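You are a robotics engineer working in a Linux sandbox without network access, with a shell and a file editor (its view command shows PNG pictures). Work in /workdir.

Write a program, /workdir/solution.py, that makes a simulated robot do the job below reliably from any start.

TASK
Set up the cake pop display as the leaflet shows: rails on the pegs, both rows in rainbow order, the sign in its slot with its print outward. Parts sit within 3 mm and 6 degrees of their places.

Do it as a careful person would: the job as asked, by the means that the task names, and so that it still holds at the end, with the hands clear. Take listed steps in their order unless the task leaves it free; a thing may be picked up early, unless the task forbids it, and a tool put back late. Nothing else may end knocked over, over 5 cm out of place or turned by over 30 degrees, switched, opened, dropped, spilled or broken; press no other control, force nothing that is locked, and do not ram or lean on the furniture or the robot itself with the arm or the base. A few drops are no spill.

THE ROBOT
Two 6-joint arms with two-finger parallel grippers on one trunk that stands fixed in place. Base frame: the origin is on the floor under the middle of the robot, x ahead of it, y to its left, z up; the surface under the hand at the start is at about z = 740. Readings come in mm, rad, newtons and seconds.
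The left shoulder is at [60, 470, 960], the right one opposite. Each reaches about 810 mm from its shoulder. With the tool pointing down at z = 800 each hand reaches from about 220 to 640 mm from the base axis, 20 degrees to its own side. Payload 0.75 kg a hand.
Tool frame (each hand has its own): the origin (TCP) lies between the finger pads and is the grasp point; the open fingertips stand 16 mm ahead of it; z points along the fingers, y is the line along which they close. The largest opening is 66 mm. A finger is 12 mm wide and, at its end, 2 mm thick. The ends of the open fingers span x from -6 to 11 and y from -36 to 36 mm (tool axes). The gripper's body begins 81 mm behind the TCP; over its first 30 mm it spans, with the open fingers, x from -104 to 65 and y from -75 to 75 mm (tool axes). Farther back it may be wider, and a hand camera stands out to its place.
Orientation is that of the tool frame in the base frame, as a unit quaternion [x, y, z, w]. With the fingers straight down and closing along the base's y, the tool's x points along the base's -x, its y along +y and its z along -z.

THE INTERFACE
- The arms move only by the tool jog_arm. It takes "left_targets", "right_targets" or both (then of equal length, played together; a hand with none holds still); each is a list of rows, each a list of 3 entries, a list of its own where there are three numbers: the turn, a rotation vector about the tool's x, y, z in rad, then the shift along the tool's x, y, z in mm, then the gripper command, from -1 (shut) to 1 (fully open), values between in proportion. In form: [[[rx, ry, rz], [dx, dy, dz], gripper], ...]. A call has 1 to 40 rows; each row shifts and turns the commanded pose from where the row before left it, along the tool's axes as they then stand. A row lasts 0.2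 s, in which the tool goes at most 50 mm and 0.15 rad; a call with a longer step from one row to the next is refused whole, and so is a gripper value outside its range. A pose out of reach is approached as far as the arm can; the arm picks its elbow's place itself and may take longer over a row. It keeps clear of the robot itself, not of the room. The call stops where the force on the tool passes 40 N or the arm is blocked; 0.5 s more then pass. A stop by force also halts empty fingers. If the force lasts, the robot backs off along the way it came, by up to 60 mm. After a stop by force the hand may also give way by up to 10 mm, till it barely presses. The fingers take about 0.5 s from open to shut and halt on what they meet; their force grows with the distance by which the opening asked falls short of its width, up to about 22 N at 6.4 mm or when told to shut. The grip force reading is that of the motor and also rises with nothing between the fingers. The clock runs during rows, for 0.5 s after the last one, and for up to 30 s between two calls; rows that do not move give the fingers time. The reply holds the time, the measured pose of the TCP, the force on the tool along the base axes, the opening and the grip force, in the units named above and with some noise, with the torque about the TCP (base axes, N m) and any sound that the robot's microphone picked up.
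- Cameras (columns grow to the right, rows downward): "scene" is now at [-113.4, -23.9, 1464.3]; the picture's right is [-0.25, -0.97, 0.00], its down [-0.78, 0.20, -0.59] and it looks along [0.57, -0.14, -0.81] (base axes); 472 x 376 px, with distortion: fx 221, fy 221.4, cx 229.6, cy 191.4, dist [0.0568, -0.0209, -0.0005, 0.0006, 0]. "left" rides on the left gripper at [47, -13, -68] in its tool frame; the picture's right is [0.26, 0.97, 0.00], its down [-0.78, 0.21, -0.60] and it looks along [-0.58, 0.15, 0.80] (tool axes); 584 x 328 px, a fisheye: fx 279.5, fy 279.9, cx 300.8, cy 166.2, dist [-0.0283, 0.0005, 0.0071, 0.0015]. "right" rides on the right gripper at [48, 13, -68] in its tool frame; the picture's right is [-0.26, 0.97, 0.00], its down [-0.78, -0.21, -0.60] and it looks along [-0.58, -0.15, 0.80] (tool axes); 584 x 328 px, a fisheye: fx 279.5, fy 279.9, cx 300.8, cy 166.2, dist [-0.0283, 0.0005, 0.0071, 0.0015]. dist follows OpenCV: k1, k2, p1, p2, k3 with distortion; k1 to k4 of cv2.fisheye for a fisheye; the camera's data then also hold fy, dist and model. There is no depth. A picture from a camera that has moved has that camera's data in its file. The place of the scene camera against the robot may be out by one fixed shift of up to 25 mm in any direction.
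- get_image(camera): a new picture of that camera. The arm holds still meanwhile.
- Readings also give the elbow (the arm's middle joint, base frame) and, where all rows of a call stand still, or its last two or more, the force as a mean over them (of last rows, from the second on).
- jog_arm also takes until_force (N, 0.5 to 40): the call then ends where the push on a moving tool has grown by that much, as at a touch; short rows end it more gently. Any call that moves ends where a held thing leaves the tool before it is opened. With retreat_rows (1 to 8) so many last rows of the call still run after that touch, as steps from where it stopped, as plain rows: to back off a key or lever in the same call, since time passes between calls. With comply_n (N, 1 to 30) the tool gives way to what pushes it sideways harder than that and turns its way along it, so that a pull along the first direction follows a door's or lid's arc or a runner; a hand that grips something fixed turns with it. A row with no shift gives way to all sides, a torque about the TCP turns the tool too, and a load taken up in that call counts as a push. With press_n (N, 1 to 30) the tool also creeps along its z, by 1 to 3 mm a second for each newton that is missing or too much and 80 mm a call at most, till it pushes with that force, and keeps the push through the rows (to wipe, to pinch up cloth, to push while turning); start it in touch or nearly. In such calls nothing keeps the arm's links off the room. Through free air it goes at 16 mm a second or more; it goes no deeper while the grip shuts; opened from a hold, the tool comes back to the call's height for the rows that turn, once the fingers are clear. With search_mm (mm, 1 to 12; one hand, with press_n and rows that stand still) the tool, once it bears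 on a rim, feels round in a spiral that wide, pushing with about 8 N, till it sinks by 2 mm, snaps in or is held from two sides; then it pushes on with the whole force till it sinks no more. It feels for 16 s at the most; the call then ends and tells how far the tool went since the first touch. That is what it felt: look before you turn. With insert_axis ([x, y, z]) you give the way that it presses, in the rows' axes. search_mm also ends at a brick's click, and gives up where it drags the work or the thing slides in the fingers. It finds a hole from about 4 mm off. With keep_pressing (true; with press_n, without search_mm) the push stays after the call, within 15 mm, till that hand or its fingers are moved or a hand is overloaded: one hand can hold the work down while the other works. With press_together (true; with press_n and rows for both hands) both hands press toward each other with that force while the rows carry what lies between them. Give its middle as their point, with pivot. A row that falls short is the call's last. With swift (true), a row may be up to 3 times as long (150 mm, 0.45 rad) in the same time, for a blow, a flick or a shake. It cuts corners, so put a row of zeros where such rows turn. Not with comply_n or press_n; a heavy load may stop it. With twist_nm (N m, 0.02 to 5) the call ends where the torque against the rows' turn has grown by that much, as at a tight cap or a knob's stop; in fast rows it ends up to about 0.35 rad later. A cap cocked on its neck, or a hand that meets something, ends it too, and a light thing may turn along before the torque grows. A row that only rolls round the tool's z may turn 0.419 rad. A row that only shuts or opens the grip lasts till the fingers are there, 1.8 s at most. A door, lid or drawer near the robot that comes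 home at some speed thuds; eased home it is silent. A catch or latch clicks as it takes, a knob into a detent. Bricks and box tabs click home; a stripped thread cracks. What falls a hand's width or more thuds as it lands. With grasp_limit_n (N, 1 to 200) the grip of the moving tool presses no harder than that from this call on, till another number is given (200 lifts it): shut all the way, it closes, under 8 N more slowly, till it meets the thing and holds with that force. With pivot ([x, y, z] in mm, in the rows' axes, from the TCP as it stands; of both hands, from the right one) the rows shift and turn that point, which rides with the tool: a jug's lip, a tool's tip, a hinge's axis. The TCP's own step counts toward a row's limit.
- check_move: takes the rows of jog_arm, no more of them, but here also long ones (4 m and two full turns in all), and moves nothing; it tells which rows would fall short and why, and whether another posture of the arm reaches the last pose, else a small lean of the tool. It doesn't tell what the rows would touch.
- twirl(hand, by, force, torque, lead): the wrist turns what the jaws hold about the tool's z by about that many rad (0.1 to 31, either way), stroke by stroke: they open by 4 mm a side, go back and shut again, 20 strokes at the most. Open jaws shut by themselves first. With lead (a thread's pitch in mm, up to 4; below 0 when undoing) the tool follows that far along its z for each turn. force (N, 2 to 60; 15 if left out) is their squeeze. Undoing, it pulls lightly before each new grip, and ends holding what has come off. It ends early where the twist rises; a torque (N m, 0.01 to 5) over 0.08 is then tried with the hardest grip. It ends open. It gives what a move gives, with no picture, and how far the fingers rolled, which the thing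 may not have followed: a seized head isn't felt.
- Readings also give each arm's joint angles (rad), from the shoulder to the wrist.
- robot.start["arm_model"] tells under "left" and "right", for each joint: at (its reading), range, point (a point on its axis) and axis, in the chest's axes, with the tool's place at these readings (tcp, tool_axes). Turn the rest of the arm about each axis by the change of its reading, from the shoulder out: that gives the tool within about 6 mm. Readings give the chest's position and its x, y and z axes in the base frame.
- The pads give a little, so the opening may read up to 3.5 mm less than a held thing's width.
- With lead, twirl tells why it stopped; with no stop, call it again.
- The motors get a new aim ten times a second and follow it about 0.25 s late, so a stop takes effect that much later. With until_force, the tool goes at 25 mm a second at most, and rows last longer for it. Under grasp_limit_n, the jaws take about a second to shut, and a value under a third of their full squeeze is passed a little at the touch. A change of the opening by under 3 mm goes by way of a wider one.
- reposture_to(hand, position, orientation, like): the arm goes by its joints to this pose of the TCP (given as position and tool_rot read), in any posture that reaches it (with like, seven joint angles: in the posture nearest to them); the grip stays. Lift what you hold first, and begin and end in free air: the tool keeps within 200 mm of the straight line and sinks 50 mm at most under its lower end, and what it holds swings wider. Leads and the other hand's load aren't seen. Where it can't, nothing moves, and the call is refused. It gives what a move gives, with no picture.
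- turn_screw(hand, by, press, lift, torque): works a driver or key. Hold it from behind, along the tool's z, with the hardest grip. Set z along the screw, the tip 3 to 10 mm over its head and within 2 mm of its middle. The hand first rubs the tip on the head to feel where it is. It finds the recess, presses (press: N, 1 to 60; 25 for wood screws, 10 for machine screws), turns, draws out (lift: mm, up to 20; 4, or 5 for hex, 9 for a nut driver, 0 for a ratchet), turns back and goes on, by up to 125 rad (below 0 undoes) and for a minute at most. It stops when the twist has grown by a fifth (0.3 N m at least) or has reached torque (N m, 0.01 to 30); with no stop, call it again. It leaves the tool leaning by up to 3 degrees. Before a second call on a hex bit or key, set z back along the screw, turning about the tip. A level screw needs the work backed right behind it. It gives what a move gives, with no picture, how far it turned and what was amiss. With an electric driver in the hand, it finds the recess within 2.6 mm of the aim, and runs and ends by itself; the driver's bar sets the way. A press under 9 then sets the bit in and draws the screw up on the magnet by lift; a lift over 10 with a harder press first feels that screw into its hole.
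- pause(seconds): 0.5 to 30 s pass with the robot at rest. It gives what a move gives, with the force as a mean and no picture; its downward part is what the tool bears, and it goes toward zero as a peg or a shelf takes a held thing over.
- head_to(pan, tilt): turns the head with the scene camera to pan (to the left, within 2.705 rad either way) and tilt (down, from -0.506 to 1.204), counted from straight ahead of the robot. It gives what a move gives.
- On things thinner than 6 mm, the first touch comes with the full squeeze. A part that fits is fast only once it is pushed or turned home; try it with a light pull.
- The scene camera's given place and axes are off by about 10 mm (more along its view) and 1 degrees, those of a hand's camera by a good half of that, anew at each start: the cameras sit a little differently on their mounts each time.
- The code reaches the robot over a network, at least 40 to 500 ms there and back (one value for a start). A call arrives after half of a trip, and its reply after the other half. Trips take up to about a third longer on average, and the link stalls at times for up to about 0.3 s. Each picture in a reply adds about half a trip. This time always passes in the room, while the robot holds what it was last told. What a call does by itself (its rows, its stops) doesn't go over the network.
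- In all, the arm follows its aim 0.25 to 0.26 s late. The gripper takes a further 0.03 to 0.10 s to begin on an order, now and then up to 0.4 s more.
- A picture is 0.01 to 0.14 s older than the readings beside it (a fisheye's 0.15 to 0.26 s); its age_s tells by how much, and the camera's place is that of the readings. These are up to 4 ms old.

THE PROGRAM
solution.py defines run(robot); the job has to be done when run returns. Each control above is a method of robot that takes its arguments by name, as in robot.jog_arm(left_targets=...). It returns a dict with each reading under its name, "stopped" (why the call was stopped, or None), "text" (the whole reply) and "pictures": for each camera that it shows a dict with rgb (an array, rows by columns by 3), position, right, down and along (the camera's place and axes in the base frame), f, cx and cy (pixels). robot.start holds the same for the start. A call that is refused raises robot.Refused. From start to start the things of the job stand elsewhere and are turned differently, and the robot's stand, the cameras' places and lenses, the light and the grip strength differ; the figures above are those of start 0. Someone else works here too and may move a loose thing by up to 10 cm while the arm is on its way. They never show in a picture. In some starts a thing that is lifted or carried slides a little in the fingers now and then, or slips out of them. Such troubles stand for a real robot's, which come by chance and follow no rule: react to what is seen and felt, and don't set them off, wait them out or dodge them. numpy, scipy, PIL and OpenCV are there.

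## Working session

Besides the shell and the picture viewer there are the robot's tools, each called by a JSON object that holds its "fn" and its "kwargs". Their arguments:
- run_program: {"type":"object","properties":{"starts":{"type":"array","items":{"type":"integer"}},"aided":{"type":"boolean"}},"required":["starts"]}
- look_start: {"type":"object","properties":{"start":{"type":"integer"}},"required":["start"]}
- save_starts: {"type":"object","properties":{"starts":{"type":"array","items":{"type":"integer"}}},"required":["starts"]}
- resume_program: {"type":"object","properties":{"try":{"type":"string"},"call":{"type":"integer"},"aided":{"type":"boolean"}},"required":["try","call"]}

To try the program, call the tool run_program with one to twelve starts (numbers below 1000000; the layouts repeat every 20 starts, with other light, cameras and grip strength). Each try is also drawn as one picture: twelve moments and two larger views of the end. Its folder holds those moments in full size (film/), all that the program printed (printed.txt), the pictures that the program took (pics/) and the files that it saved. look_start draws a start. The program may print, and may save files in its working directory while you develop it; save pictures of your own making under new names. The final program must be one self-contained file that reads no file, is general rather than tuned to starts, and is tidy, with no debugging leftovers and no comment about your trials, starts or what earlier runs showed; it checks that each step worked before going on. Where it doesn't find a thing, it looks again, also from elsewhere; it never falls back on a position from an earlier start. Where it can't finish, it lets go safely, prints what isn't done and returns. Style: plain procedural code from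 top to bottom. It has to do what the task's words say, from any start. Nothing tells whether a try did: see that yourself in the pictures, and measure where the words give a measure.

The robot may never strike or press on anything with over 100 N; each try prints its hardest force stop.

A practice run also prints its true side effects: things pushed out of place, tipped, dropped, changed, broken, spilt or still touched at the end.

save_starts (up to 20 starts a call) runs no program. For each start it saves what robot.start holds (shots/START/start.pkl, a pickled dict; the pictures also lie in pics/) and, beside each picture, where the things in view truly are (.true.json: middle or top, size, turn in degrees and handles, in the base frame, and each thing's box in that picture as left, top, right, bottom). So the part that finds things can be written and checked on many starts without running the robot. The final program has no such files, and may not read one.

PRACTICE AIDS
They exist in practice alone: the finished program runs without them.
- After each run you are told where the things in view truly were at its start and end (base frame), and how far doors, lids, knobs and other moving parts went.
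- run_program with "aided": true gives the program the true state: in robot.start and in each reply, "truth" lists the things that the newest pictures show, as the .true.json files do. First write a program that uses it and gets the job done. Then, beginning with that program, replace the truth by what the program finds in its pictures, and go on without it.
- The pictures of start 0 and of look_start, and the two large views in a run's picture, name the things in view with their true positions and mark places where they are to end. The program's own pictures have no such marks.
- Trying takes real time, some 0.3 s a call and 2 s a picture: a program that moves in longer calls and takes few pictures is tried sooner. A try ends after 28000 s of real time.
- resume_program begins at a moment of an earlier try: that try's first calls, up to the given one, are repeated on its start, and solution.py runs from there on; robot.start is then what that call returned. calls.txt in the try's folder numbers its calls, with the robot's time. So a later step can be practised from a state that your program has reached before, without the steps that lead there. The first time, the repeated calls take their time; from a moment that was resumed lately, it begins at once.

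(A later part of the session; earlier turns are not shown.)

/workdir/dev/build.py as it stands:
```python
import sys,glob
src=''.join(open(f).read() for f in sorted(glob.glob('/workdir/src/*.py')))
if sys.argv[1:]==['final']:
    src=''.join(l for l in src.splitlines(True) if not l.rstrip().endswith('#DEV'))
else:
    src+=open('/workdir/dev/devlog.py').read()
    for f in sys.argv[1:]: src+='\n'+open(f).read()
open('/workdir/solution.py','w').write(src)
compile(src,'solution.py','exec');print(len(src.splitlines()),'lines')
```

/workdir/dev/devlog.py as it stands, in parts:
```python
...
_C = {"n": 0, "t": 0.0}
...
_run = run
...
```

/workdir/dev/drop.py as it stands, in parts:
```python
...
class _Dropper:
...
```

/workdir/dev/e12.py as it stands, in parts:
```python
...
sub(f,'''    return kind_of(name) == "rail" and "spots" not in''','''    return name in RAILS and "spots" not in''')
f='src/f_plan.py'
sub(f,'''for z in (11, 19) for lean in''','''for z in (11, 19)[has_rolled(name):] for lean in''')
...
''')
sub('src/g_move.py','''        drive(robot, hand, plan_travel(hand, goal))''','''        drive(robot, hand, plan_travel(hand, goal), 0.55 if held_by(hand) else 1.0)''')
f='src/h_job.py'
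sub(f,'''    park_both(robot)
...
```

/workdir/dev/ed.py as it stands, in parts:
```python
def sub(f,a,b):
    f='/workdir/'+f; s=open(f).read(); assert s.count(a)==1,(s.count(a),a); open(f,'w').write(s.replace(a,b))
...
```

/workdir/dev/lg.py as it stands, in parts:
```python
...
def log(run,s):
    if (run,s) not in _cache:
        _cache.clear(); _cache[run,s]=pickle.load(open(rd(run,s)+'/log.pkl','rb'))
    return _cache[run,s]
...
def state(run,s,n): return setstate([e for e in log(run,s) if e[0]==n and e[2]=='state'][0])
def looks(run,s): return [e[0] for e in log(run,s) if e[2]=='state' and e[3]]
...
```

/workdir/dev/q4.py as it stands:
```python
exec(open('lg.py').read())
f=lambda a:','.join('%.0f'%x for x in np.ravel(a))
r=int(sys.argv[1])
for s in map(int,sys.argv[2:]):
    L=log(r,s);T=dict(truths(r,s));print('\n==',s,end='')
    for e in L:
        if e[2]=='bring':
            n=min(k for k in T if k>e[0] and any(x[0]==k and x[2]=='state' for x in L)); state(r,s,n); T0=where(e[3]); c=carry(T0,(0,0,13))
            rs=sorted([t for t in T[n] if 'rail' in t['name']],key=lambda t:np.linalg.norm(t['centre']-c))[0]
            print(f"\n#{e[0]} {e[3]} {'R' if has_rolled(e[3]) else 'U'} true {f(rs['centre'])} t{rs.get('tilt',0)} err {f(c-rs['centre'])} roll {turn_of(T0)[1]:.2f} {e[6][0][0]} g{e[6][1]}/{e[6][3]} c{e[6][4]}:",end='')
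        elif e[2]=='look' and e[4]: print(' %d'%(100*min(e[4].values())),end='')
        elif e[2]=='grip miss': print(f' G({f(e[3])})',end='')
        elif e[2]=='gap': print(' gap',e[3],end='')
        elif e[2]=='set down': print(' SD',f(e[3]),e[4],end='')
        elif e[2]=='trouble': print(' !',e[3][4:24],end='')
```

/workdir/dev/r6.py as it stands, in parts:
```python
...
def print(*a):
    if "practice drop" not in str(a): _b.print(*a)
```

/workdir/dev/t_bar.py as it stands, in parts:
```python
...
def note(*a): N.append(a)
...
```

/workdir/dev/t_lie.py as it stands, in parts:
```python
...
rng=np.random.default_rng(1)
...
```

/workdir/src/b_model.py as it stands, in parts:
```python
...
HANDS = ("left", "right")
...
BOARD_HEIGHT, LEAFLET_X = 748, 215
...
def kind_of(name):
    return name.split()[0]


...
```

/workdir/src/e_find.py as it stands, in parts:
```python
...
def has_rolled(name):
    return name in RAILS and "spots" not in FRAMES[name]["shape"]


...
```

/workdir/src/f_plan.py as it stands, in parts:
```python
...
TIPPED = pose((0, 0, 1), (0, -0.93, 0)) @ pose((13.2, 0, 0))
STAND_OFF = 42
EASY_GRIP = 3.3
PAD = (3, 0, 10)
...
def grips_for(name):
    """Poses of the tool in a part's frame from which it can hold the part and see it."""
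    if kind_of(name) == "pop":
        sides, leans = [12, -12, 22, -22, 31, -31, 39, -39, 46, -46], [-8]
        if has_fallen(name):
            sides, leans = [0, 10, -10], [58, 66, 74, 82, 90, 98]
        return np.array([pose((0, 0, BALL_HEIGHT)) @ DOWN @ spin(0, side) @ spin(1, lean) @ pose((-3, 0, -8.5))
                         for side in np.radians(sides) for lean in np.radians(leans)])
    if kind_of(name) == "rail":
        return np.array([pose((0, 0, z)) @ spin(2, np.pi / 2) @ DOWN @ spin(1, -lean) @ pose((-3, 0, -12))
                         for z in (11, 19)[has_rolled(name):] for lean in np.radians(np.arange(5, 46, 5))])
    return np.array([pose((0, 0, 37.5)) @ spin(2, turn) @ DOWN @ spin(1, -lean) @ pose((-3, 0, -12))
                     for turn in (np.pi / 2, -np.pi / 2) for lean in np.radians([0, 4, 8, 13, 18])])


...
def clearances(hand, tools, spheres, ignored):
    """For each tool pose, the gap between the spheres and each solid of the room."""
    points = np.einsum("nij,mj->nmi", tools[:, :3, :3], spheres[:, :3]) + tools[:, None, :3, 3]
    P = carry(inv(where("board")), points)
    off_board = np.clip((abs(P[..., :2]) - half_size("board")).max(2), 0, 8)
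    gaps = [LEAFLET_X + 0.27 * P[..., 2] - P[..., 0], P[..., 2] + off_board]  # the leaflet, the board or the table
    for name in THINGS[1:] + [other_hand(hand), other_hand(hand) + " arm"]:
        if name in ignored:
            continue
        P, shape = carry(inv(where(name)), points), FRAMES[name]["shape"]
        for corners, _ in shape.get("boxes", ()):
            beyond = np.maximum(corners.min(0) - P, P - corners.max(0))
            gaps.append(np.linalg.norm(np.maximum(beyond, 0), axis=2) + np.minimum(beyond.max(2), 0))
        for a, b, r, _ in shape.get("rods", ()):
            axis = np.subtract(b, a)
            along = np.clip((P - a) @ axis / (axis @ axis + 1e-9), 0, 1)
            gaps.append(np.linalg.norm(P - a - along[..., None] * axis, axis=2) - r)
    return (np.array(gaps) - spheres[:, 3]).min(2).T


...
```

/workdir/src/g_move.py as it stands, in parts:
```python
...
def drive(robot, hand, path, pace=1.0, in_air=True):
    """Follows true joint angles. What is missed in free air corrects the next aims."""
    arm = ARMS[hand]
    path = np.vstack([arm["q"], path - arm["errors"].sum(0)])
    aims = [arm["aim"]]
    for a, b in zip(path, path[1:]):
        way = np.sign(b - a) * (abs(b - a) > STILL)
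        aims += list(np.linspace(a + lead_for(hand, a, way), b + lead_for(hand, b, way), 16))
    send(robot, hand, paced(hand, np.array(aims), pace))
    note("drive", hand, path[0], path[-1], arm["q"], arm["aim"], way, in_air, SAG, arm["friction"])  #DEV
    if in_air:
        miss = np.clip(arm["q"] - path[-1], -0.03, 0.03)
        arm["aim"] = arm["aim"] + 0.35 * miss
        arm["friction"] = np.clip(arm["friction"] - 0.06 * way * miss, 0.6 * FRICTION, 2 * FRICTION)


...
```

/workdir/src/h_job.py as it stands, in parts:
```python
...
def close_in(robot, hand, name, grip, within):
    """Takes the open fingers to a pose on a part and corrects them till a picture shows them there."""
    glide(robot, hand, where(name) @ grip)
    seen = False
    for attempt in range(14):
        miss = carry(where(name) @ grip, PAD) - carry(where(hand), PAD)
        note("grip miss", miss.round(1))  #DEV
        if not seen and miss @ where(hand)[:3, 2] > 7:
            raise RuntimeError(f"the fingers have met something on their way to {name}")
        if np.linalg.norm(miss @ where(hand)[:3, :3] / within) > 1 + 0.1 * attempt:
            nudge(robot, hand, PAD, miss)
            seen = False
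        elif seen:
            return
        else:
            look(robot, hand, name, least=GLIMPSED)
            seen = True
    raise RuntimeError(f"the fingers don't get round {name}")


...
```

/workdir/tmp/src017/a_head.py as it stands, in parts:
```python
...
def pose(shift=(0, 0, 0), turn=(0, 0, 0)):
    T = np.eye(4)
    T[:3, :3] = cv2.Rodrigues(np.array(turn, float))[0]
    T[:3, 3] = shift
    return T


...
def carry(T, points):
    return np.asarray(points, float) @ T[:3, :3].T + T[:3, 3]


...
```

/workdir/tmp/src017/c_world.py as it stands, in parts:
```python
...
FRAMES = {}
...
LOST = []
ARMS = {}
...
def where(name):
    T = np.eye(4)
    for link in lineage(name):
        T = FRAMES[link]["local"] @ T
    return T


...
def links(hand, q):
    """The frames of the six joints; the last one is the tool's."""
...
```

```bash
cd /workdir/dev; python q4.py 19 4 3 12 2>&1 | cut -c1-420
```

```text
== 4
#6 rail 2 U true 300,-59,760 t0 err 3,-1,1 roll 0.00 r g2/54 c2.3: 83 G(-0,-0,-0) 93 G(0,-1,0) gap 27.3 ! right arm stopped: p
#23 rail 2 U true 493,-53,801 t55 err 5,3,0 roll -0.79 r g0/54 c1.2: 50 G(-0,1,-0) 50 G(-1,0,-1) gap 24.6 SD 327,80,770 [ 0.01 -0.94  0.02] !  2 had to be laid do
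#42 rail 1 U true 368,-56,760 t0 err 5,1,1 roll -0.00 r g12/44 c7.0: 80 G(-4,-4,3) G(-3,-3,0) G(-2,-2,-0) 82 G(-2,-2,0) G(-2,-1,-0) G(-1,-1,-1) 91 G(-1,-1,-0) gap 27.3 ! right arm stopped: p
#63 rail 1 U true 436,-52,780 t90 err 6,2,-0 roll 0.02 r g0/54 c1.2: 81 G(1,0,1) 50 G(1,2,4) G(-0,-0,1) 50 G(-1,0,2) gap 24.3 SD 381,-94,760 [ 0.02 -0.93  0.05] !  1 had to be laid do
#84 rail 2 U true 321,78,762 t90 err 4,-0,0 roll -0.02 l g0/54 c1.2: 81 G(0,1,-1) 83 G(-1,-2,-0) G(0,-2,1) 83 G(0,-1,1) gap 24.3 SD 312,99,831 [-0.1  -0.95  0.09] !  2 had to be laid do
#105 rail 2 U true 319,110,760 t180 err 1,0,2 roll -0.04 l g0/54 c1.2: 83 G(-4,13,-53) ! fingers have met som
#114 rail 2 U true 319,110,760 t180 err 1,1,3 roll -0.04 l g0/54 c1.2: 83 G(-7,12,-34) ! fingers have met som
#123 rail 2 U true 319,110,760 t180 err 1,2,3 roll -0.04 l g0/54 c1.2: 85 G(-4,2,-10) ! fingers have met som
#132 rail 2 U true 319,110,760 t180 err 0,2,4 roll -0.04 l g0/54 c1.2: 85 G(-1,-0,-0) 65 G(-1,0,-3) G(0,-1,-0) 55 G(0,-0,-0) gap 27.6 SD 312,99,832 [-0.1  -0.95  0.1 ] !  2 had to be laid do
#153 rail 2 U true 302,86,760 t180 err 1,1,1 roll -0.03 l g0/54 c1.2: 83 G(-3,11,-53) ! fingers have met som
#162 rail 2 U true 302,86,760 t180 err 1,1,2 roll -0.03 l g0/54 c1.2: 83 G(-7,11,-35) ! fingers have met som
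#171 rail 2 U true 302,86,760 t180 err 1,1,3 roll -0.03 l g0/54 c1.2: 85 G(-3,5,-10) ! fingers have met som
#180 rail 2 U true 302,86,760 t180 err 0,2,4 roll -0.03 l g0/54 c1.2: 85 G(1,-1,2) G(0,0,-0) 85 G(-0,2,-2) G(-1,1,-1) 85 G(-1,2,-2) gap 27.6 SD 312,100,832 [-0.09 -0.95  0.1 ] !  2 had to be laid do
#202 rail 2 U true 296,87,760 t180 err 0,2,2 roll -0.03 l g0/54 c1.2: 83 G(-4,13,-54) ! fingers have met som
#211 rail 2 U true 296,87,760 t180 err 0,2,2 roll -0.03 l g0/54 c1.2: 83 G(-6,12,-34) ! fingers have met som
#220 rail 2 U true 296,87,760 t180 err 0,2,3 roll -0.03 l g0/54 c1.2: 85 G(-3,2,-8) ! fingers have met som
== 3
#6 rail 2 U true 299,-62,760 t0 err -0,2,1 roll -0.00 r g2/54 c2.3: 83 G(-2,1,-0) 93 G(-2,0,-0) gap 27.4 ! right arm stopped: p
#23 rail 1 U true 367,-59,760 t0 err 1,3,0 roll -0.00 r g10/33 c10.4: 93 G(1,0,2) G(0,0,0) 87 G(0,0,1) G(-0,-2,-2) G(-0,0,-0) 87 G(-0,-0,-2) gap 27.4 ! right arm stopped: p
#43 rail 1 U true 435,-51,778 t0 err 0,3,1 roll 0.00 r g11/54 c4.0: 83 G(-1,-1,-1) 79 G(-1,-0,-1) gap 27.4 60 75 76 71 71 75
#68 rail 2 U true 403,-42,762 t90 err 1,2,-1 roll 0.06 r g0/33 c37.1: 79 G(-2,-1,-1) G(0,1,1) 81 G(-1,2,2) G(1,0,1) G(-2,-2,-4) G(0,-0,1) 81 G(1,2,1) G(-3,-1,-8) ! fingers have met som
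#84 rail 2 U true 403,-42,762 t90 err 3,0,-4 roll 0.02 r g0/33 c50.7: 79 G(0,-1,1) 81 G(0,2,0) G(-3,-1,-10) ! fingers have met som
#94 rail 2 U true 404,-42,762 t90 err 3,1,-5 roll 0.01 r g0/33 c55.3: 79 G(0,0,2) 81 G(1,3,4) G(2,0,-0) G(1,-1,-1) 81 G(-0,-0,-1) G(-2,-1,-7) G(-2,-2,-7) G(-3,-2,-7) G(-3,-2,-7) G(-3,-2,-7) G(-3,-2,-7) G(-3,-2,-7) G(-3,-2,-7) G(-3,-2,-7) G(-3,-2,-7) G(-3,-2,-7) G(-3,-2,-7) G(-3,-2,-7) ! right arm stopped: s
#120 rail 2 U true 404,-42,762 t90 err 2,3,-4 roll 0.02 r g0/33 c46.3: 81 G(0,1,4) G(-2,-1,-3) G(0,1,3) 81 G(-0,2,3) G(-3,-1,-6) G(-3,-1,-6) G(-3,-1,-6) G(-3,-1,-6) G(-3,-1,-6) G(-3,-1,-6) G(-3,-1,-6) G(-3,-1,-6) G(-3,-1,-6) G(-3,-1,-6) G(-3,-1,-6) G(-3,-1,-6) G(-3,-1,-5) G(-3,-1,-6) ! fingers don't get ro
#149 rail 2 U true 402,-43,762 t90 err 1,2,-1 roll 0.00 r g0/33 c28.3: 83 G(-1,4,9) G(5,-0,3) G(0,-0,0) 39 G(1,-0,2) G(3,3,3) G(3,2,2) G(2,-1,-0) 37 G(2,1,1) gap 24.3 SD 330,80,788 [ 0.04 -0.94  0.03] !  2 had to be laid do
#174 rail 2 U true 359,55,762 t90 err 1,3,-1 roll -0.00 l g0/54 c1.2: 81 G(2,-0,3) G(-1,-0,0) 81 G(-0,-7,2) G(-1,1,-0) 83 G(-2,0,-0) gap 24.3 SD 374,-58,762 [ 0.01 -0.93  0.03] !  2 had to be laid do
#200 rail 2 U true 347,-46,760 t0 err -0,1,1 roll -0.03 r g7/54 c3.4: 65 ! right arm stopped: s
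#210 rail 2 U true 359,-26,760 t0 err 0,2,1 roll -0.03 r g7/54 c3.3: 86 G(0,0,2) G(-2,-3,-12) G(-2,1,2) G(2,-0,-5) G(-0,-1,2) 69 G(1,0,3) gap 27.6 82 73 72 76 78 96
== 12
#6 rail 2 U true 295,-30,761 t0 err 1,3,0 roll -0.00 r g3/54 c2.4: 77 G(-0,0,0) 87 G(-0,-0,-0) gap 27.3 ! right arm stopped: p
#23 rail 2 U true 389,-27,762 t90 err 2,3,1 roll 0.07 r g0/44 c53.2: 83 G(-0,-0,0) 83 G(-1,-0,0) G(-2,-3,-9) ! fingers have met som
#33 rail 2 U true 389,-27,762 t90 err 0,1,2 roll 0.09 r g0/44 c44.9: 72 G(-1,-1,1) 83 G(-2,-1,0) G(-3,-1,-8) ! fingers have met som
#43 rail 2 U true 389,-27,763 t90 err -0,0,2 roll 0.10 r g0/44 c40.3: 72 G(-1,-0,2) 72 G(-1,-1,1) G(-3,-2,-7) G(-3,-1,-7) G(-3,-2,-7) G(-3,-1,-7) G(-3,-1,-7) ! fingers have met som
#57 rail 2 U true 389,-27,762 t90 err -1,0,3 roll 0.11 r g0/54 c39.9: 72 G(-1,1,-6) G(-2,-1,-6) G(-2,-1,-5) G(-2,-1,-5) G(-2,-1,-5) G(-2,-1,-5) G(-2,-1,-5) G(-2,-1,-5) G(-2,-1,-5) G(-2,-1,-5) G(-2,-1,-5) G(-2,-1,-5) G(-2,-1,-5) G(-2,-1,-5) ! fingers don't get ro
#80 rail 2 U true 390,-27,763 t90 err -2,0,3 roll 0.12 r g0/54 c29.9: 39 G(-1,-1,-6) G(-2,-4,-6) G(-0,-4,-5) G(1,-4,-4) G(1,-4,-4) G(1,-4,-4) G(1,-4,-3) G(1,-4,-3) G(1,-4,-3) G(1,-4,-3) G(2,-3,-3) G(2,-3,-2) G(2,-3,-3) G(2,-3,-2) 50 ! fingers don't get ro
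#103 rail 1 U true 363,-29,761 t0 err 1,1,0 roll -0.00 r g11/33 c28.6: 81 G(-1,6,10) G(-1,-1,-4) G(2,3,10) G(-0,0,-3) 88 G(0,-0,-2) G(-7,-5,-14) ! fingers have met som
#116 rail 1 U true 363,-29,761 t0 err 1,1,0 roll -0.00 r g12/37 c8.6: 82 G(0,2,6) G(2,-2,-3) G(1,2,6) G(-0,-2,-4) 83 G(0,-2,-4) G(2,-3,0) G(-2,-1,-4) G(1,-0,2) 91 G(1,-1,2) gap 27.3 ! right arm stopped: p
#139 rail 1 U true 362,-33,761 t0 err 2,1,0 roll -0.03 r g12/37 c7.2: 83 G(1,1,3) G(-1,0,-2) 84 G(-1,0,-2) G(0,0,2) G(0,-1,-1) 92 G(0,-0,-0) gap 27.5 64 68 63 63 66 64 68 76
#176 rail 2 U true 402,-13,762 t90 err 2,-1,-2 roll 0.14 r g1/33 c46.8: 50 G(-0,-1,0) 44 G(-1,1,1) G(-1,0,-1) G(-1,-0,-1) 50 G(-1,0,-0) G(-5,-1,-10) ! fingers have met som
#190 rail 2 U true 403,-12,763 t90 err 2,0,-4 roll 0.15 l g4/33 c55.6: 21 !  2 not seen where ex
#197 rail 2 U true 403,-12,763 t90 err 4,0,-3 roll 0.03 r g0/44 c43.0: 79 G(-0,2,2) 81 G(-1,4,3) G(1,-0,-1) 81 G(1,1,-1) G(-1,-2,-6) G(-2,-3,-6) G(-2,-3,-6) G(-2,-4,-6) G(-2,-4,-6) G(-2,-4,-6) G(-2,-3,-6) G(-2,-3,-6) G(-2,-3,-6) G(-2,-3,-6) G(-2,-3,-6) G(-2,-3,-6) G(-2,-3,-6) G(-2,-3,-6) ! fingers don't get ro
#226 rail 2 U true 403,-12,763 t90 err 3,1,-1 roll 0.01 r g0/44 c31.1: 83 G(3,3,9) G(1,1,4) 83 G(1,3,5) G(-0,-0,-0) 83 G(-0,1,-0) G(-3,-2,-7) G(-3,-2,-7) G(-3,-2,-7) G(-3,-2,-7) G(-3,-2,-6) G(-3,-2,-7) G(-3,-2,-7) G(-3,-2,-6) G(-3,-2,-6) G(-3,-2,-7) ! right arm stopped: s
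#249 rail 2 U true 403,-12,762 t90 err 4,4,-4 roll 0.01 r g0/44 c52.8: 83 G(2,-0,9) G(-2,-0,-8) ! fingers have met som
#258 rail 2 U true 403,-12,762 t90 err 4,3,-3 roll 0.03 r g0/44 c48.7: 83 G(1,-1,6) G(-0,0,-2) 83 G(-0,1,-2) G(-3,-1,-6) G(-3,-2,-6) G(-3,-2,-6) G(-3,-2,-6) G(-3,-2,-6) G(-3,-2,-6) G(-3,-2,-6) G(-3,-2,-6) G(-3,-2,-6) G(-3,-2,-6) G(-3,-1,-6) G(-3,-1,-6) G(-3,-1,-6) G(-3,-1,-6) ! fingers don't get ro
#283 rail 2 U true 403,-12,762 t90 err 4,3,-2 roll 0.03 r g0/44 c47.1: 83 G(1,-0,3) 83 G(1,1,4) G(1,-1,-2) 83 G(0,-0,-1) G(-1,-3,-5) G(-1,-3,-5) G(-1,-3,-5) G(-1,-3,-5) G(-1,-3,-5) G(-1,-3,-5) G(-1,-3,-5) G(-1,-3,-5) G(-1,-3,-5) G(-1,-3,-5) G(-1,-3,-5) G(-1,-3,-6) ! right arm stopped: s
#307 rail 2 U true 403,-12,762 t90 err 4,5,-3 roll 0.04 r g0/44 c49.6: 83 G(-0,-4,-6) G(1,4,13) G(1,-2,-8) ! fingers have met som
```

```bash
cd /workdir/dev; cat > q5.py <<'EOF'
exec(open('lg.py').read())
r,s,lo,hi=map(int,sys.argv[1:5])
L=log(r,s)
state(r,s,looks(r,s)[0])
for e in L:
    if lo<=e[0]<=hi:
        if e[2]=='drive':
            h=e[3]; P=lambda q:links(h,q)[5][:3,3].round()
            print('  drive',h,'goal',P(e[5]),e[5].round(2),'got',P(e[6]),e[6].round(2),'aim',P(e[7]))
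        if e[2]=='call' and e[3]=='jog_arm':
            h='left' if 'left_targets' in e[4] else 'right'
            print(e[0],e[1],h,e[4][h+'_targets'],*[e[5][h+k] for k in ('_position','_finger_gap','_force')],e[5].get('text','')[:200])
EOF
python q5.py 19 4 94 113; grep -n "" /workdir/runs/019_start4/calls.txt | sed -n 94,101p | cut -c1-300
```

```text
94 170.1 left 23 [277.2, 94.6, 848.4] 24.3 [-0.7, 5.5, 2.0] 
  drive left goal [276.  92. 799.] [-1.41  0.77  1.85  1.44  0.87 -0.97] got [277.  95. 848.] [-1.4   0.61  1.92  1.44  0.87 -0.97] aim [277.  90. 797.]
95 172.2 left 8 [278.0, 92.3, 849.7] 24.3 [-0.9, 6.3, 1.6] 
  drive left goal [278.  92. 780.] [-1.4   0.83  1.84  1.47  0.87 -1.03] got [278.  92. 850.] [-1.4   0.61  1.92  1.47  0.87 -1.02] aim [278.  90. 778.]
96 173.5 left 2 [278.0, 91.2, 850.0] 36.3 [-0.4, 4.4, 0.9] 
97 175.8 left 8 [241.5, 109.2, 946.2] 36.3 [1.0, -6.9, -2.7] 
  drive left goal [244.  99. 874.] [-1.49  0.49  2.02  1.48  0.87 -1.02] got [242. 109. 946.] [-1.5   0.26  2.07  1.44  0.89 -0.97] aim [243.  99. 880.]
98 179.3 left 14 [227.6, 305.6, 1106.9] 66.0 [0.9, -0.8, -3.4] 
  drive left goal [ 233.  273. 1065.] [-0.85 -0.35  1.9   0.    1.25  0.  ] got [ 228.  306. 1107.] [-0.63 -0.5   1.88 -0.17  1.32  0.21] aim [ 233.  273. 1070.]
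102 189.0 left 6 [228.9, 303.1, 1102.0] 66.0 [0.2, 1.0, 1.9] 
  drive left goal [ 233.  273. 1065.] [-0.85 -0.35  1.9   0.    1.25  0.  ] got [ 229.  303. 1102.] [-0.65 -0.49  1.89 -0.16  1.31  0.19] aim [ 234.  273. 1061.]
106 193.7 left 13 [314.0, 103.9, 881.8] 54.0 [-4.5, 4.9, 1.4] 
  drive left goal [314. 105. 824.] [-0.97  0.65  1.57  0.02  0.82  0.56] got [314. 104. 882.] [-0.95  0.49  1.61 -0.05  0.83  0.63] aim [315. 102. 823.]
108 196.8 left 9 [315.2, 98.4, 867.3] 54.0 [-3.6, 6.1, 2.1] 
  drive left goal [315. 105. 811.] [-0.97  0.68  1.56  0.03  0.81  0.56] got [315.  98. 867.] [-0.96  0.54  1.59 -0.02  0.81  0.61] aim [315. 102. 810.]
109 199.3 left 9 [319.2, 91.4, 838.9] 54.0 [-4.0, 5.7, 1.6] 
  drive left goal [316. 103. 785.] [-0.97  0.74  1.56  0.03  0.75  0.56] got [319.  91. 839.] [-0.97  0.61  1.58 -0.01  0.75  0.6 ] aim [316. 100. 783.]
110 201.3 left 7 [317.3, 98.3, 934.3] 54.0 [5.2, -6.9, -1.6] 
  drive left goal [315.  99. 880.] [-0.97  0.49  1.64 -0.01  0.75  0.6 ] got [317.  98. 934.] [-0.95  0.36  1.65 -0.05  0.76  0.64] aim [317. 102. 889.]
111 204.0 left 10 [228.4, 290.6, 1092.1] 66.0 [3.8, -2.5, 2.0] 
  drive left goal [ 233.  273. 1065.] [-0.85 -0.35  1.9   0.    1.25  0.  ] got [ 228.  291. 1092.] [-0.77 -0.47  1.91 -0.06  1.26  0.07] aim [ 233.  278. 1065.]
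94:94 170.1 s jog_arm
95:95 172.2 s jog_arm
96:96 173.5 s jog_arm
97:97 175.8 s jog_arm
98:98 179.3 s jog_arm
99:99 179.5 s get_image
100:100 179.8 s get_image
101:101 180.3 s get_image
```

```bash
cd /workdir/dev; cat > q6.py <<'EOF'
exec(open('lg.py').read())
for r,ss in ((19,(0,1,2,3,4,6,8,12)),):
  for s in ss:
    L=log(r,s)
    state(r,s,looks(r,s)[0])
    for i,e in enumerate(L):
        if e[2]=='set down':
            d=[x for x in L[:i] if x[2]=='drive'][-1]
            h=d[3]; F=links(h,d[5]); G=links(h,d[6])
            print(s,e[0],h,'tcp',F[5][:3,3].round(),'wrist',F[3][:3,3].round(),'elbow',F[2][:3,3].round(),'got',G[5][:3,3].round(),'w',G[3][:3,3].round(), F[5][:3,2].round(2))
import collections
for r in (15,):
  for d in sorted(glob.glob(f'/workdir/runs/{r:03d}_*'))[:6]:
    s=int(d.split('start')[1]);L=log(r,s);state(r,s,looks(r,s)[0])
    W=np.array([np.r_[links(e[3],e[5])[3][:3,3],np.linalg.norm(links(e[3],e[5])[5][:3,3]-links(e[3],e[6])[5][:3,3]),np.linalg.norm(links(e[3],e[7])[5][:3,3]-links(e[3],e[6])[5][:3,3])] for e in L if e[2]=='drive'])
    print(s,W[np.argsort(W[:,0])[:2]].round().tolist(),W[:,3].max().round(),W[:,4].max().round())
EOF
python q6.py; ls /workdir/runs/019_start4 /workdir/runs/019_start4/film
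```

```text
0 68 right tcp [296. 108. 782.] wrist [147.  31. 891.] elbow [ 108. -195. 1084.] got [298. 109. 836.] w [147.  27. 938.] [ 0.75  0.38 -0.55]
0 91 left tcp [351. -50. 781.] wrist [190. -35. 898.] elbow [ 130.  197. 1079.] got [351. -49. 779.] w [190. -36. 897.] [ 0.8  -0.07 -0.59]
1 36 right tcp [275. 103. 782.] wrist [115.  55. 892.] elbow [  90. -186. 1069.] got [276. 102. 851.] w [114.  46. 955.] [ 0.8   0.24 -0.55]
1 122 left tcp [338. -35. 775.] wrist [181. -15. 897.] elbow [ 126.  204. 1095.] got [338. -34. 775.] w [181. -14. 897.] [ 0.79 -0.1  -0.61]
3 164 right tcp [299.  89. 781.] wrist [139.  62. 898.] elbow [ 102. -185. 1063.] got [301.  84. 807.] w [140.  55. 921.] [ 0.8   0.13 -0.58]
3 188 left tcp [345. -58. 776.] wrist [188. -41. 898.] elbow [ 129.  195. 1074.] got [346. -58. 776.] w [189. -41. 898.] [ 0.79 -0.08 -0.61]
4 33 right tcp [303.  62. 772.] wrist [141.  60. 888.] elbow [ 104. -184. 1059.] got [317.  59. 780.] w [155.  60. 896.] [ 0.81  0.01 -0.58]
4 75 right tcp [ 372. -117.  779.] wrist [ 210. -128.  895.] elbow [ 153. -258. 1160.] got [ 371. -117.  778.] w [ 210. -129.  894.] [ 0.81  0.06 -0.59]
4 96 left tcp [278.  92. 780.] wrist [120. 112. 901.] elbow [  97.  248. 1167.] got [278.  92. 850.] w [118. 127. 964.] [ 0.79 -0.1  -0.61]
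4 144 left tcp [276.  89. 780.] wrist [116. 106. 899.] elbow [  95.  245. 1164.] got [276.  89. 852.] w [114. 119. 965.] [ 0.8  -0.08 -0.59]
4 193 left tcp [275.  87. 781.] wrist [115. 104. 900.] elbow [  94.  245. 1164.] got [276.  87. 852.] w [114. 118. 965.] [ 0.8  -0.08 -0.6 ]
8 109 right tcp [298.  84. 774.] wrist [146.  61. 902.] elbow [ 106. -187. 1066.] got [299.  77. 816.] w [147.  50. 942.] [ 0.76  0.11 -0.64]
72 [[189.0, -323.0, 1254.0, 1.0, 2.0], [189.0, -323.0, 1254.0, 2.0, 2.0]] 10.0 25.0
73 [[189.0, -323.0, 1254.0, 2.0, 1.0], [189.0, -323.0, 1254.0, 3.0, 2.0]] 7.0 25.0
74 [[189.0, 323.0, 1254.0, 2.0, 1.0], [189.0, 323.0, 1254.0, 2.0, 1.0]] 10.0 24.0
75 [[189.0, 324.0, 1253.0, 2.0, 1.0], [189.0, 324.0, 1253.0, 3.0, 2.0]] 10.0 25.0
76 [[189.0, 324.0, 1254.0, 1.0, 4.0], [189.0, 324.0, 1254.0, 2.0, 1.0]] 12.0 25.0
77 [[189.0, -324.0, 1253.0, 2.0, 1.0], [189.0, -324.0, 1253.0, 3.0, 2.0]] 11.0 28.0
/workdir/runs/019_start4:
calls.txt
film
film.png
log.pkl
pics
printed.txt
solution.py

/workdir/runs/019_start4/film:
00_0s.png
01_20s.png
02_63s.png
03_86s.png
04_109s.png
05_152s.png
06_179s.png
07_218s.png
08_258s.png
09_285s.png
10_368s.png
11_394s.png
```

View /workdir/runs/017_start104/film.png

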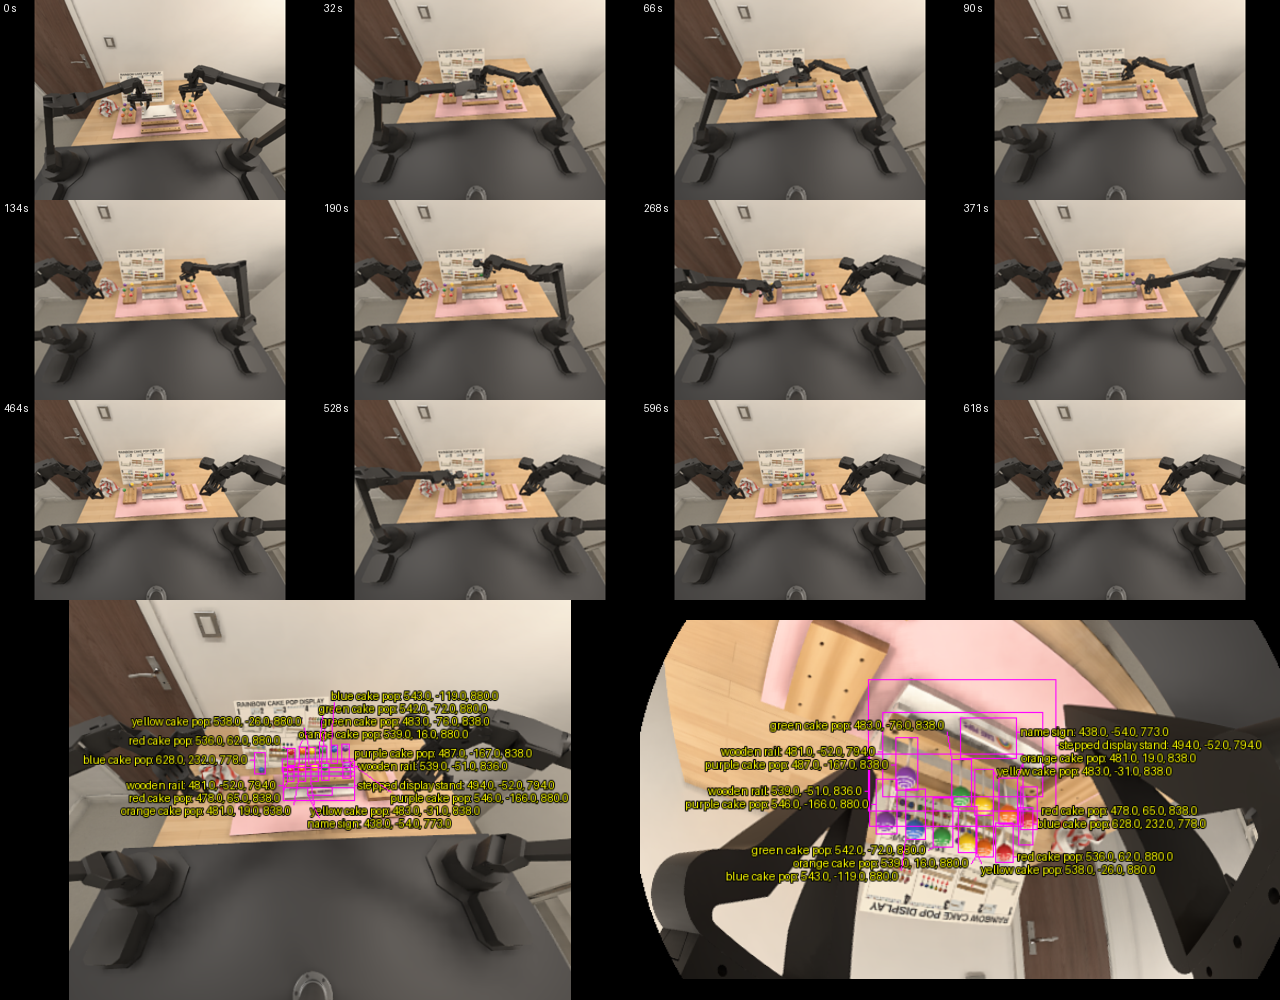

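```bash
cd /workdir/dev; cat > q6.py <<'EOF'
exec(open('lg.py').read())
big=0;n=0;runs2=[];tot=0
for r in (14,15):
  for d in sorted(glob.glob(f'/workdir/runs/{r:03d}_*')):
    s=int(d.split('start')[1]);L=log(r,s)
    seq=[]
    for e in L:
        if e[2]=='drive' and e[9]:
            n+=1; m=abs(e[6]-e[5])
            if m.max()>0.03: big+=1; print(r,s,e[0],(e[6]-e[5]).round(3))
        if e[2]=='grip miss': seq.append(-e[3][2])
        elif e[2] in('look','gap','bring'):
            if len(seq)>1:
                tot+=1
                k=max(min(a,b) for a,b in zip(seq,seq[1:]))
                if k>2.5: runs2.append(np.round(seq,1).tolist())
            seq=[]
print(n,big,tot,runs2)
EOF
python q6.py
```

```text
14 63 17 [-0.01 -0.03 -0.01 -0.    0.    0.  ]
14 63 18 [-0.01 -0.03 -0.01 -0.   -0.    0.  ]
14 63 340 [ 0.01  0.01  0.01 -0.01 -0.01  0.03]
4728 3 146 [[18.5, 18.4, 18.2]]
```

```bash
cd /workdir/dev; cat > e13.py <<'EOF'
from ed import *
sub('src/f_plan.py','''    gaps = [LEAFLET_X + 0.27 * P[..., 2] - P[..., 0], P[..., 2] + off_board]  # the leaflet, the board or the table
''','''    gaps = [LEAFLET_X + 0.27 * P[..., 2] - P[..., 0], P[..., 2] + off_board]  # the leaflet, the board or the table
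    gaps.append((points - ARMS[hand]["shoulder"] - DECK_EDGE)[..., ::2].max(2))
''')
sub('src/f_plan.py','STAND_OFF = 42\n','DECK_EDGE = (65, 0, -30)\nSTAND_OFF = 42\n')
sub('src/f_plan.py','for z in (11, 19)[has_rolled(name):] for lean in np.radians(np.arange(5, 46, 5))])','for z in heights for lean in np.radians(np.arange(5, 46, 5))])')
sub('src/f_plan.py','''    if kind_of(name) == "rail":
        return np.array([pose((0, 0, z))''','''    if kind_of(name) == "rail":
        heights = (19, 24) if has_rolled(name) else (11, 19)
        return np.array([pose((0, 0, z))''')
sub('src/g_move.py','''        arm["aim"] = arm["aim"] + 0.35 * miss
''','''        arm["aim"] = arm["aim"] + arm["q"] - path[-1] - 0.65 * miss
''')
sub('src/h_job.py','''    seen = False
    for attempt in range(14):
        miss = carry(where(name) @ grip, PAD) - carry(where(hand), PAD)
        note("grip miss", miss.round(1))  #DEV
        if not seen and miss @ where(hand)[:3, 2] > 7:
''','''    seen, short = False, 0
    for attempt in range(14):
        miss = carry(where(name) @ grip, PAD) - carry(where(hand), PAD)
        note("grip miss", miss.round(1))  #DEV
        was_short, short = short, 0 if seen else miss @ where(hand)[:3, 2]
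        if short > 7 or min(short, was_short) > 3.5:
''')
EOF
python e13.py; cat t_lie.py | head -40; cat > r7.py <<'EOF'
_open_moves = open_moves
_dropped = []
def open_moves():
    m = _open_moves()
    if m and kind_of(m[0][0]) == "rail": return m
    pending = [x for x in m if x[0] in _dropped or FRAMES[x[0]]["parent"] in HANDS]
    return pending if pending or len(_dropped) >= 3 else m
def dev_run(robot):
    def choose(n, name, rng):
        if kind_of(name) != "pop" or name in _dropped or len(_dropped) >= 3: return None
        _dropped.append(name); return int(rng.integers(10, 24))
    _run(_Dropper(robot, choose))
def left_undone(): return [str([(n, FRAMES[n]["parent"], n in LOST) for n in _dropped])]
_C["limit"] = 520
import builtins as _b
def print(*a):
    if "practice drop" not in str(a): _b.print(*a)
EOF
```

```text
exec(open('lg.py').read())
n=[x for x in looks(15,73) if x>int(sys.argv[1])]
for k in n:
    state(15,73,k)
    if not held_by('left')+held_by('right'): break
for h in HANDS:
    FRAMES[h]['local']=links(h,np.array([-0.85*(1 if h=='left' else -1), -0.35, 1.9, 0, 1.25, 0]))[5]
print([(x,FRAMES[x]['parent']) for x in THINGS if kind_of(x)=='pop'],where('board')[:3,3])
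name=[x for x in THINGS if kind_of(x)=='pop' and in_block(x)][0]
rng=np.random.default_rng(1)
others=[x for x in THINGS if x!=name and kind_of(x) not in('pop','rail')]
def ground(p):
    d=cast(solids(others,pose((p[0],p[1],1000))),np.array([[0,0,-1.]]))[0][0]
    return max(1000-d,where('board')[2,3]-8)
im=np.full((1000,500,3),255,np.uint8)
px=lambda p:(int(p[0]-200),int(500-p[1]))
for x in THINGS:
    for c,_ in FRAMES[x]['shape'].get('boxes',()):
        c=carry(where(x),c);cv2.polylines(im,[np.array([px(c[i]) for i in (1,3,7,5)])],True,(90,90,90))
    if kind_of(x)=='pop' and x!=name: cv2.circle(im,px(ball_of(x)),14,(90,90,90),1)
ok=tot=0
while tot<int(sys.argv[2]):
    b=np.array([rng.uniform(270,620),rng.uniform(-400,330),0]);b[2]=ground(b)+14.3
    a=rng.uniform(0,6.28);t=b+88*np.array([np.cos(a),np.sin(a),0]);t[2]=ground(t)+2.1
    way=unit(t-b);side=unit(np.cross(way,(0,0,1)))
    T=from_axes([side,np.cross(side,way),-way],b+BALL_HEIGHT*way)
    sp=np.array([(0,0,z,2) for z in range(2,75,4)]+[(0,0,BALL_HEIGHT,14.3)],float)
    if clearances('left',T[None],sp,[name]).min()<-2: continue
    set_frame(name,'board',inv(where('board'))@T)
    t0=time.time();plan=None
    for k,(holder,seat) in enumerate(spare_seats(name)):
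        plan=plan_grip(name,where(holder)@seat,np.inf)
        if plan: break
    tot+=1;ok+=bool(plan)
    print(b.round(),way.round(1),(holder,seat[:2,3],[float(x) for x in STATE['plan'][1:]]) if plan else None,round(time.time()-t0,1)) if tot<15 else 0
    c=(0,160,0) if plan else (0,0,255)
    cv2.circle(im,px(b),7,c,2);cv2.line(im,px(b),px(b+40*way),c,2)
print(ok,tot)
cv2.imwrite('/workdir/tmp/m.png',np.rot90(im))
```

```bash
cd /workdir/dev; python - <<'EOF'
s=open('r7.py').read()
s=s.replace("    return pending if pending or len(_dropped) >= 3 else m\n","    return pending if pending or len(_dropped) >= 3 else sorted(m, key=lambda x: hash((_C['seed'], sum(map(ord, x[0])))) % 101)\n")
s=s.replace("    _run(_Dropper","    _C['seed'] = int(robot.start['pictures']['scene']['rgb'].sum())\n    _run(_Dropper")
open('r7.py','w').write(s)
EOF
python build.py drop.py r7.py
```

```text
1932 lines
```

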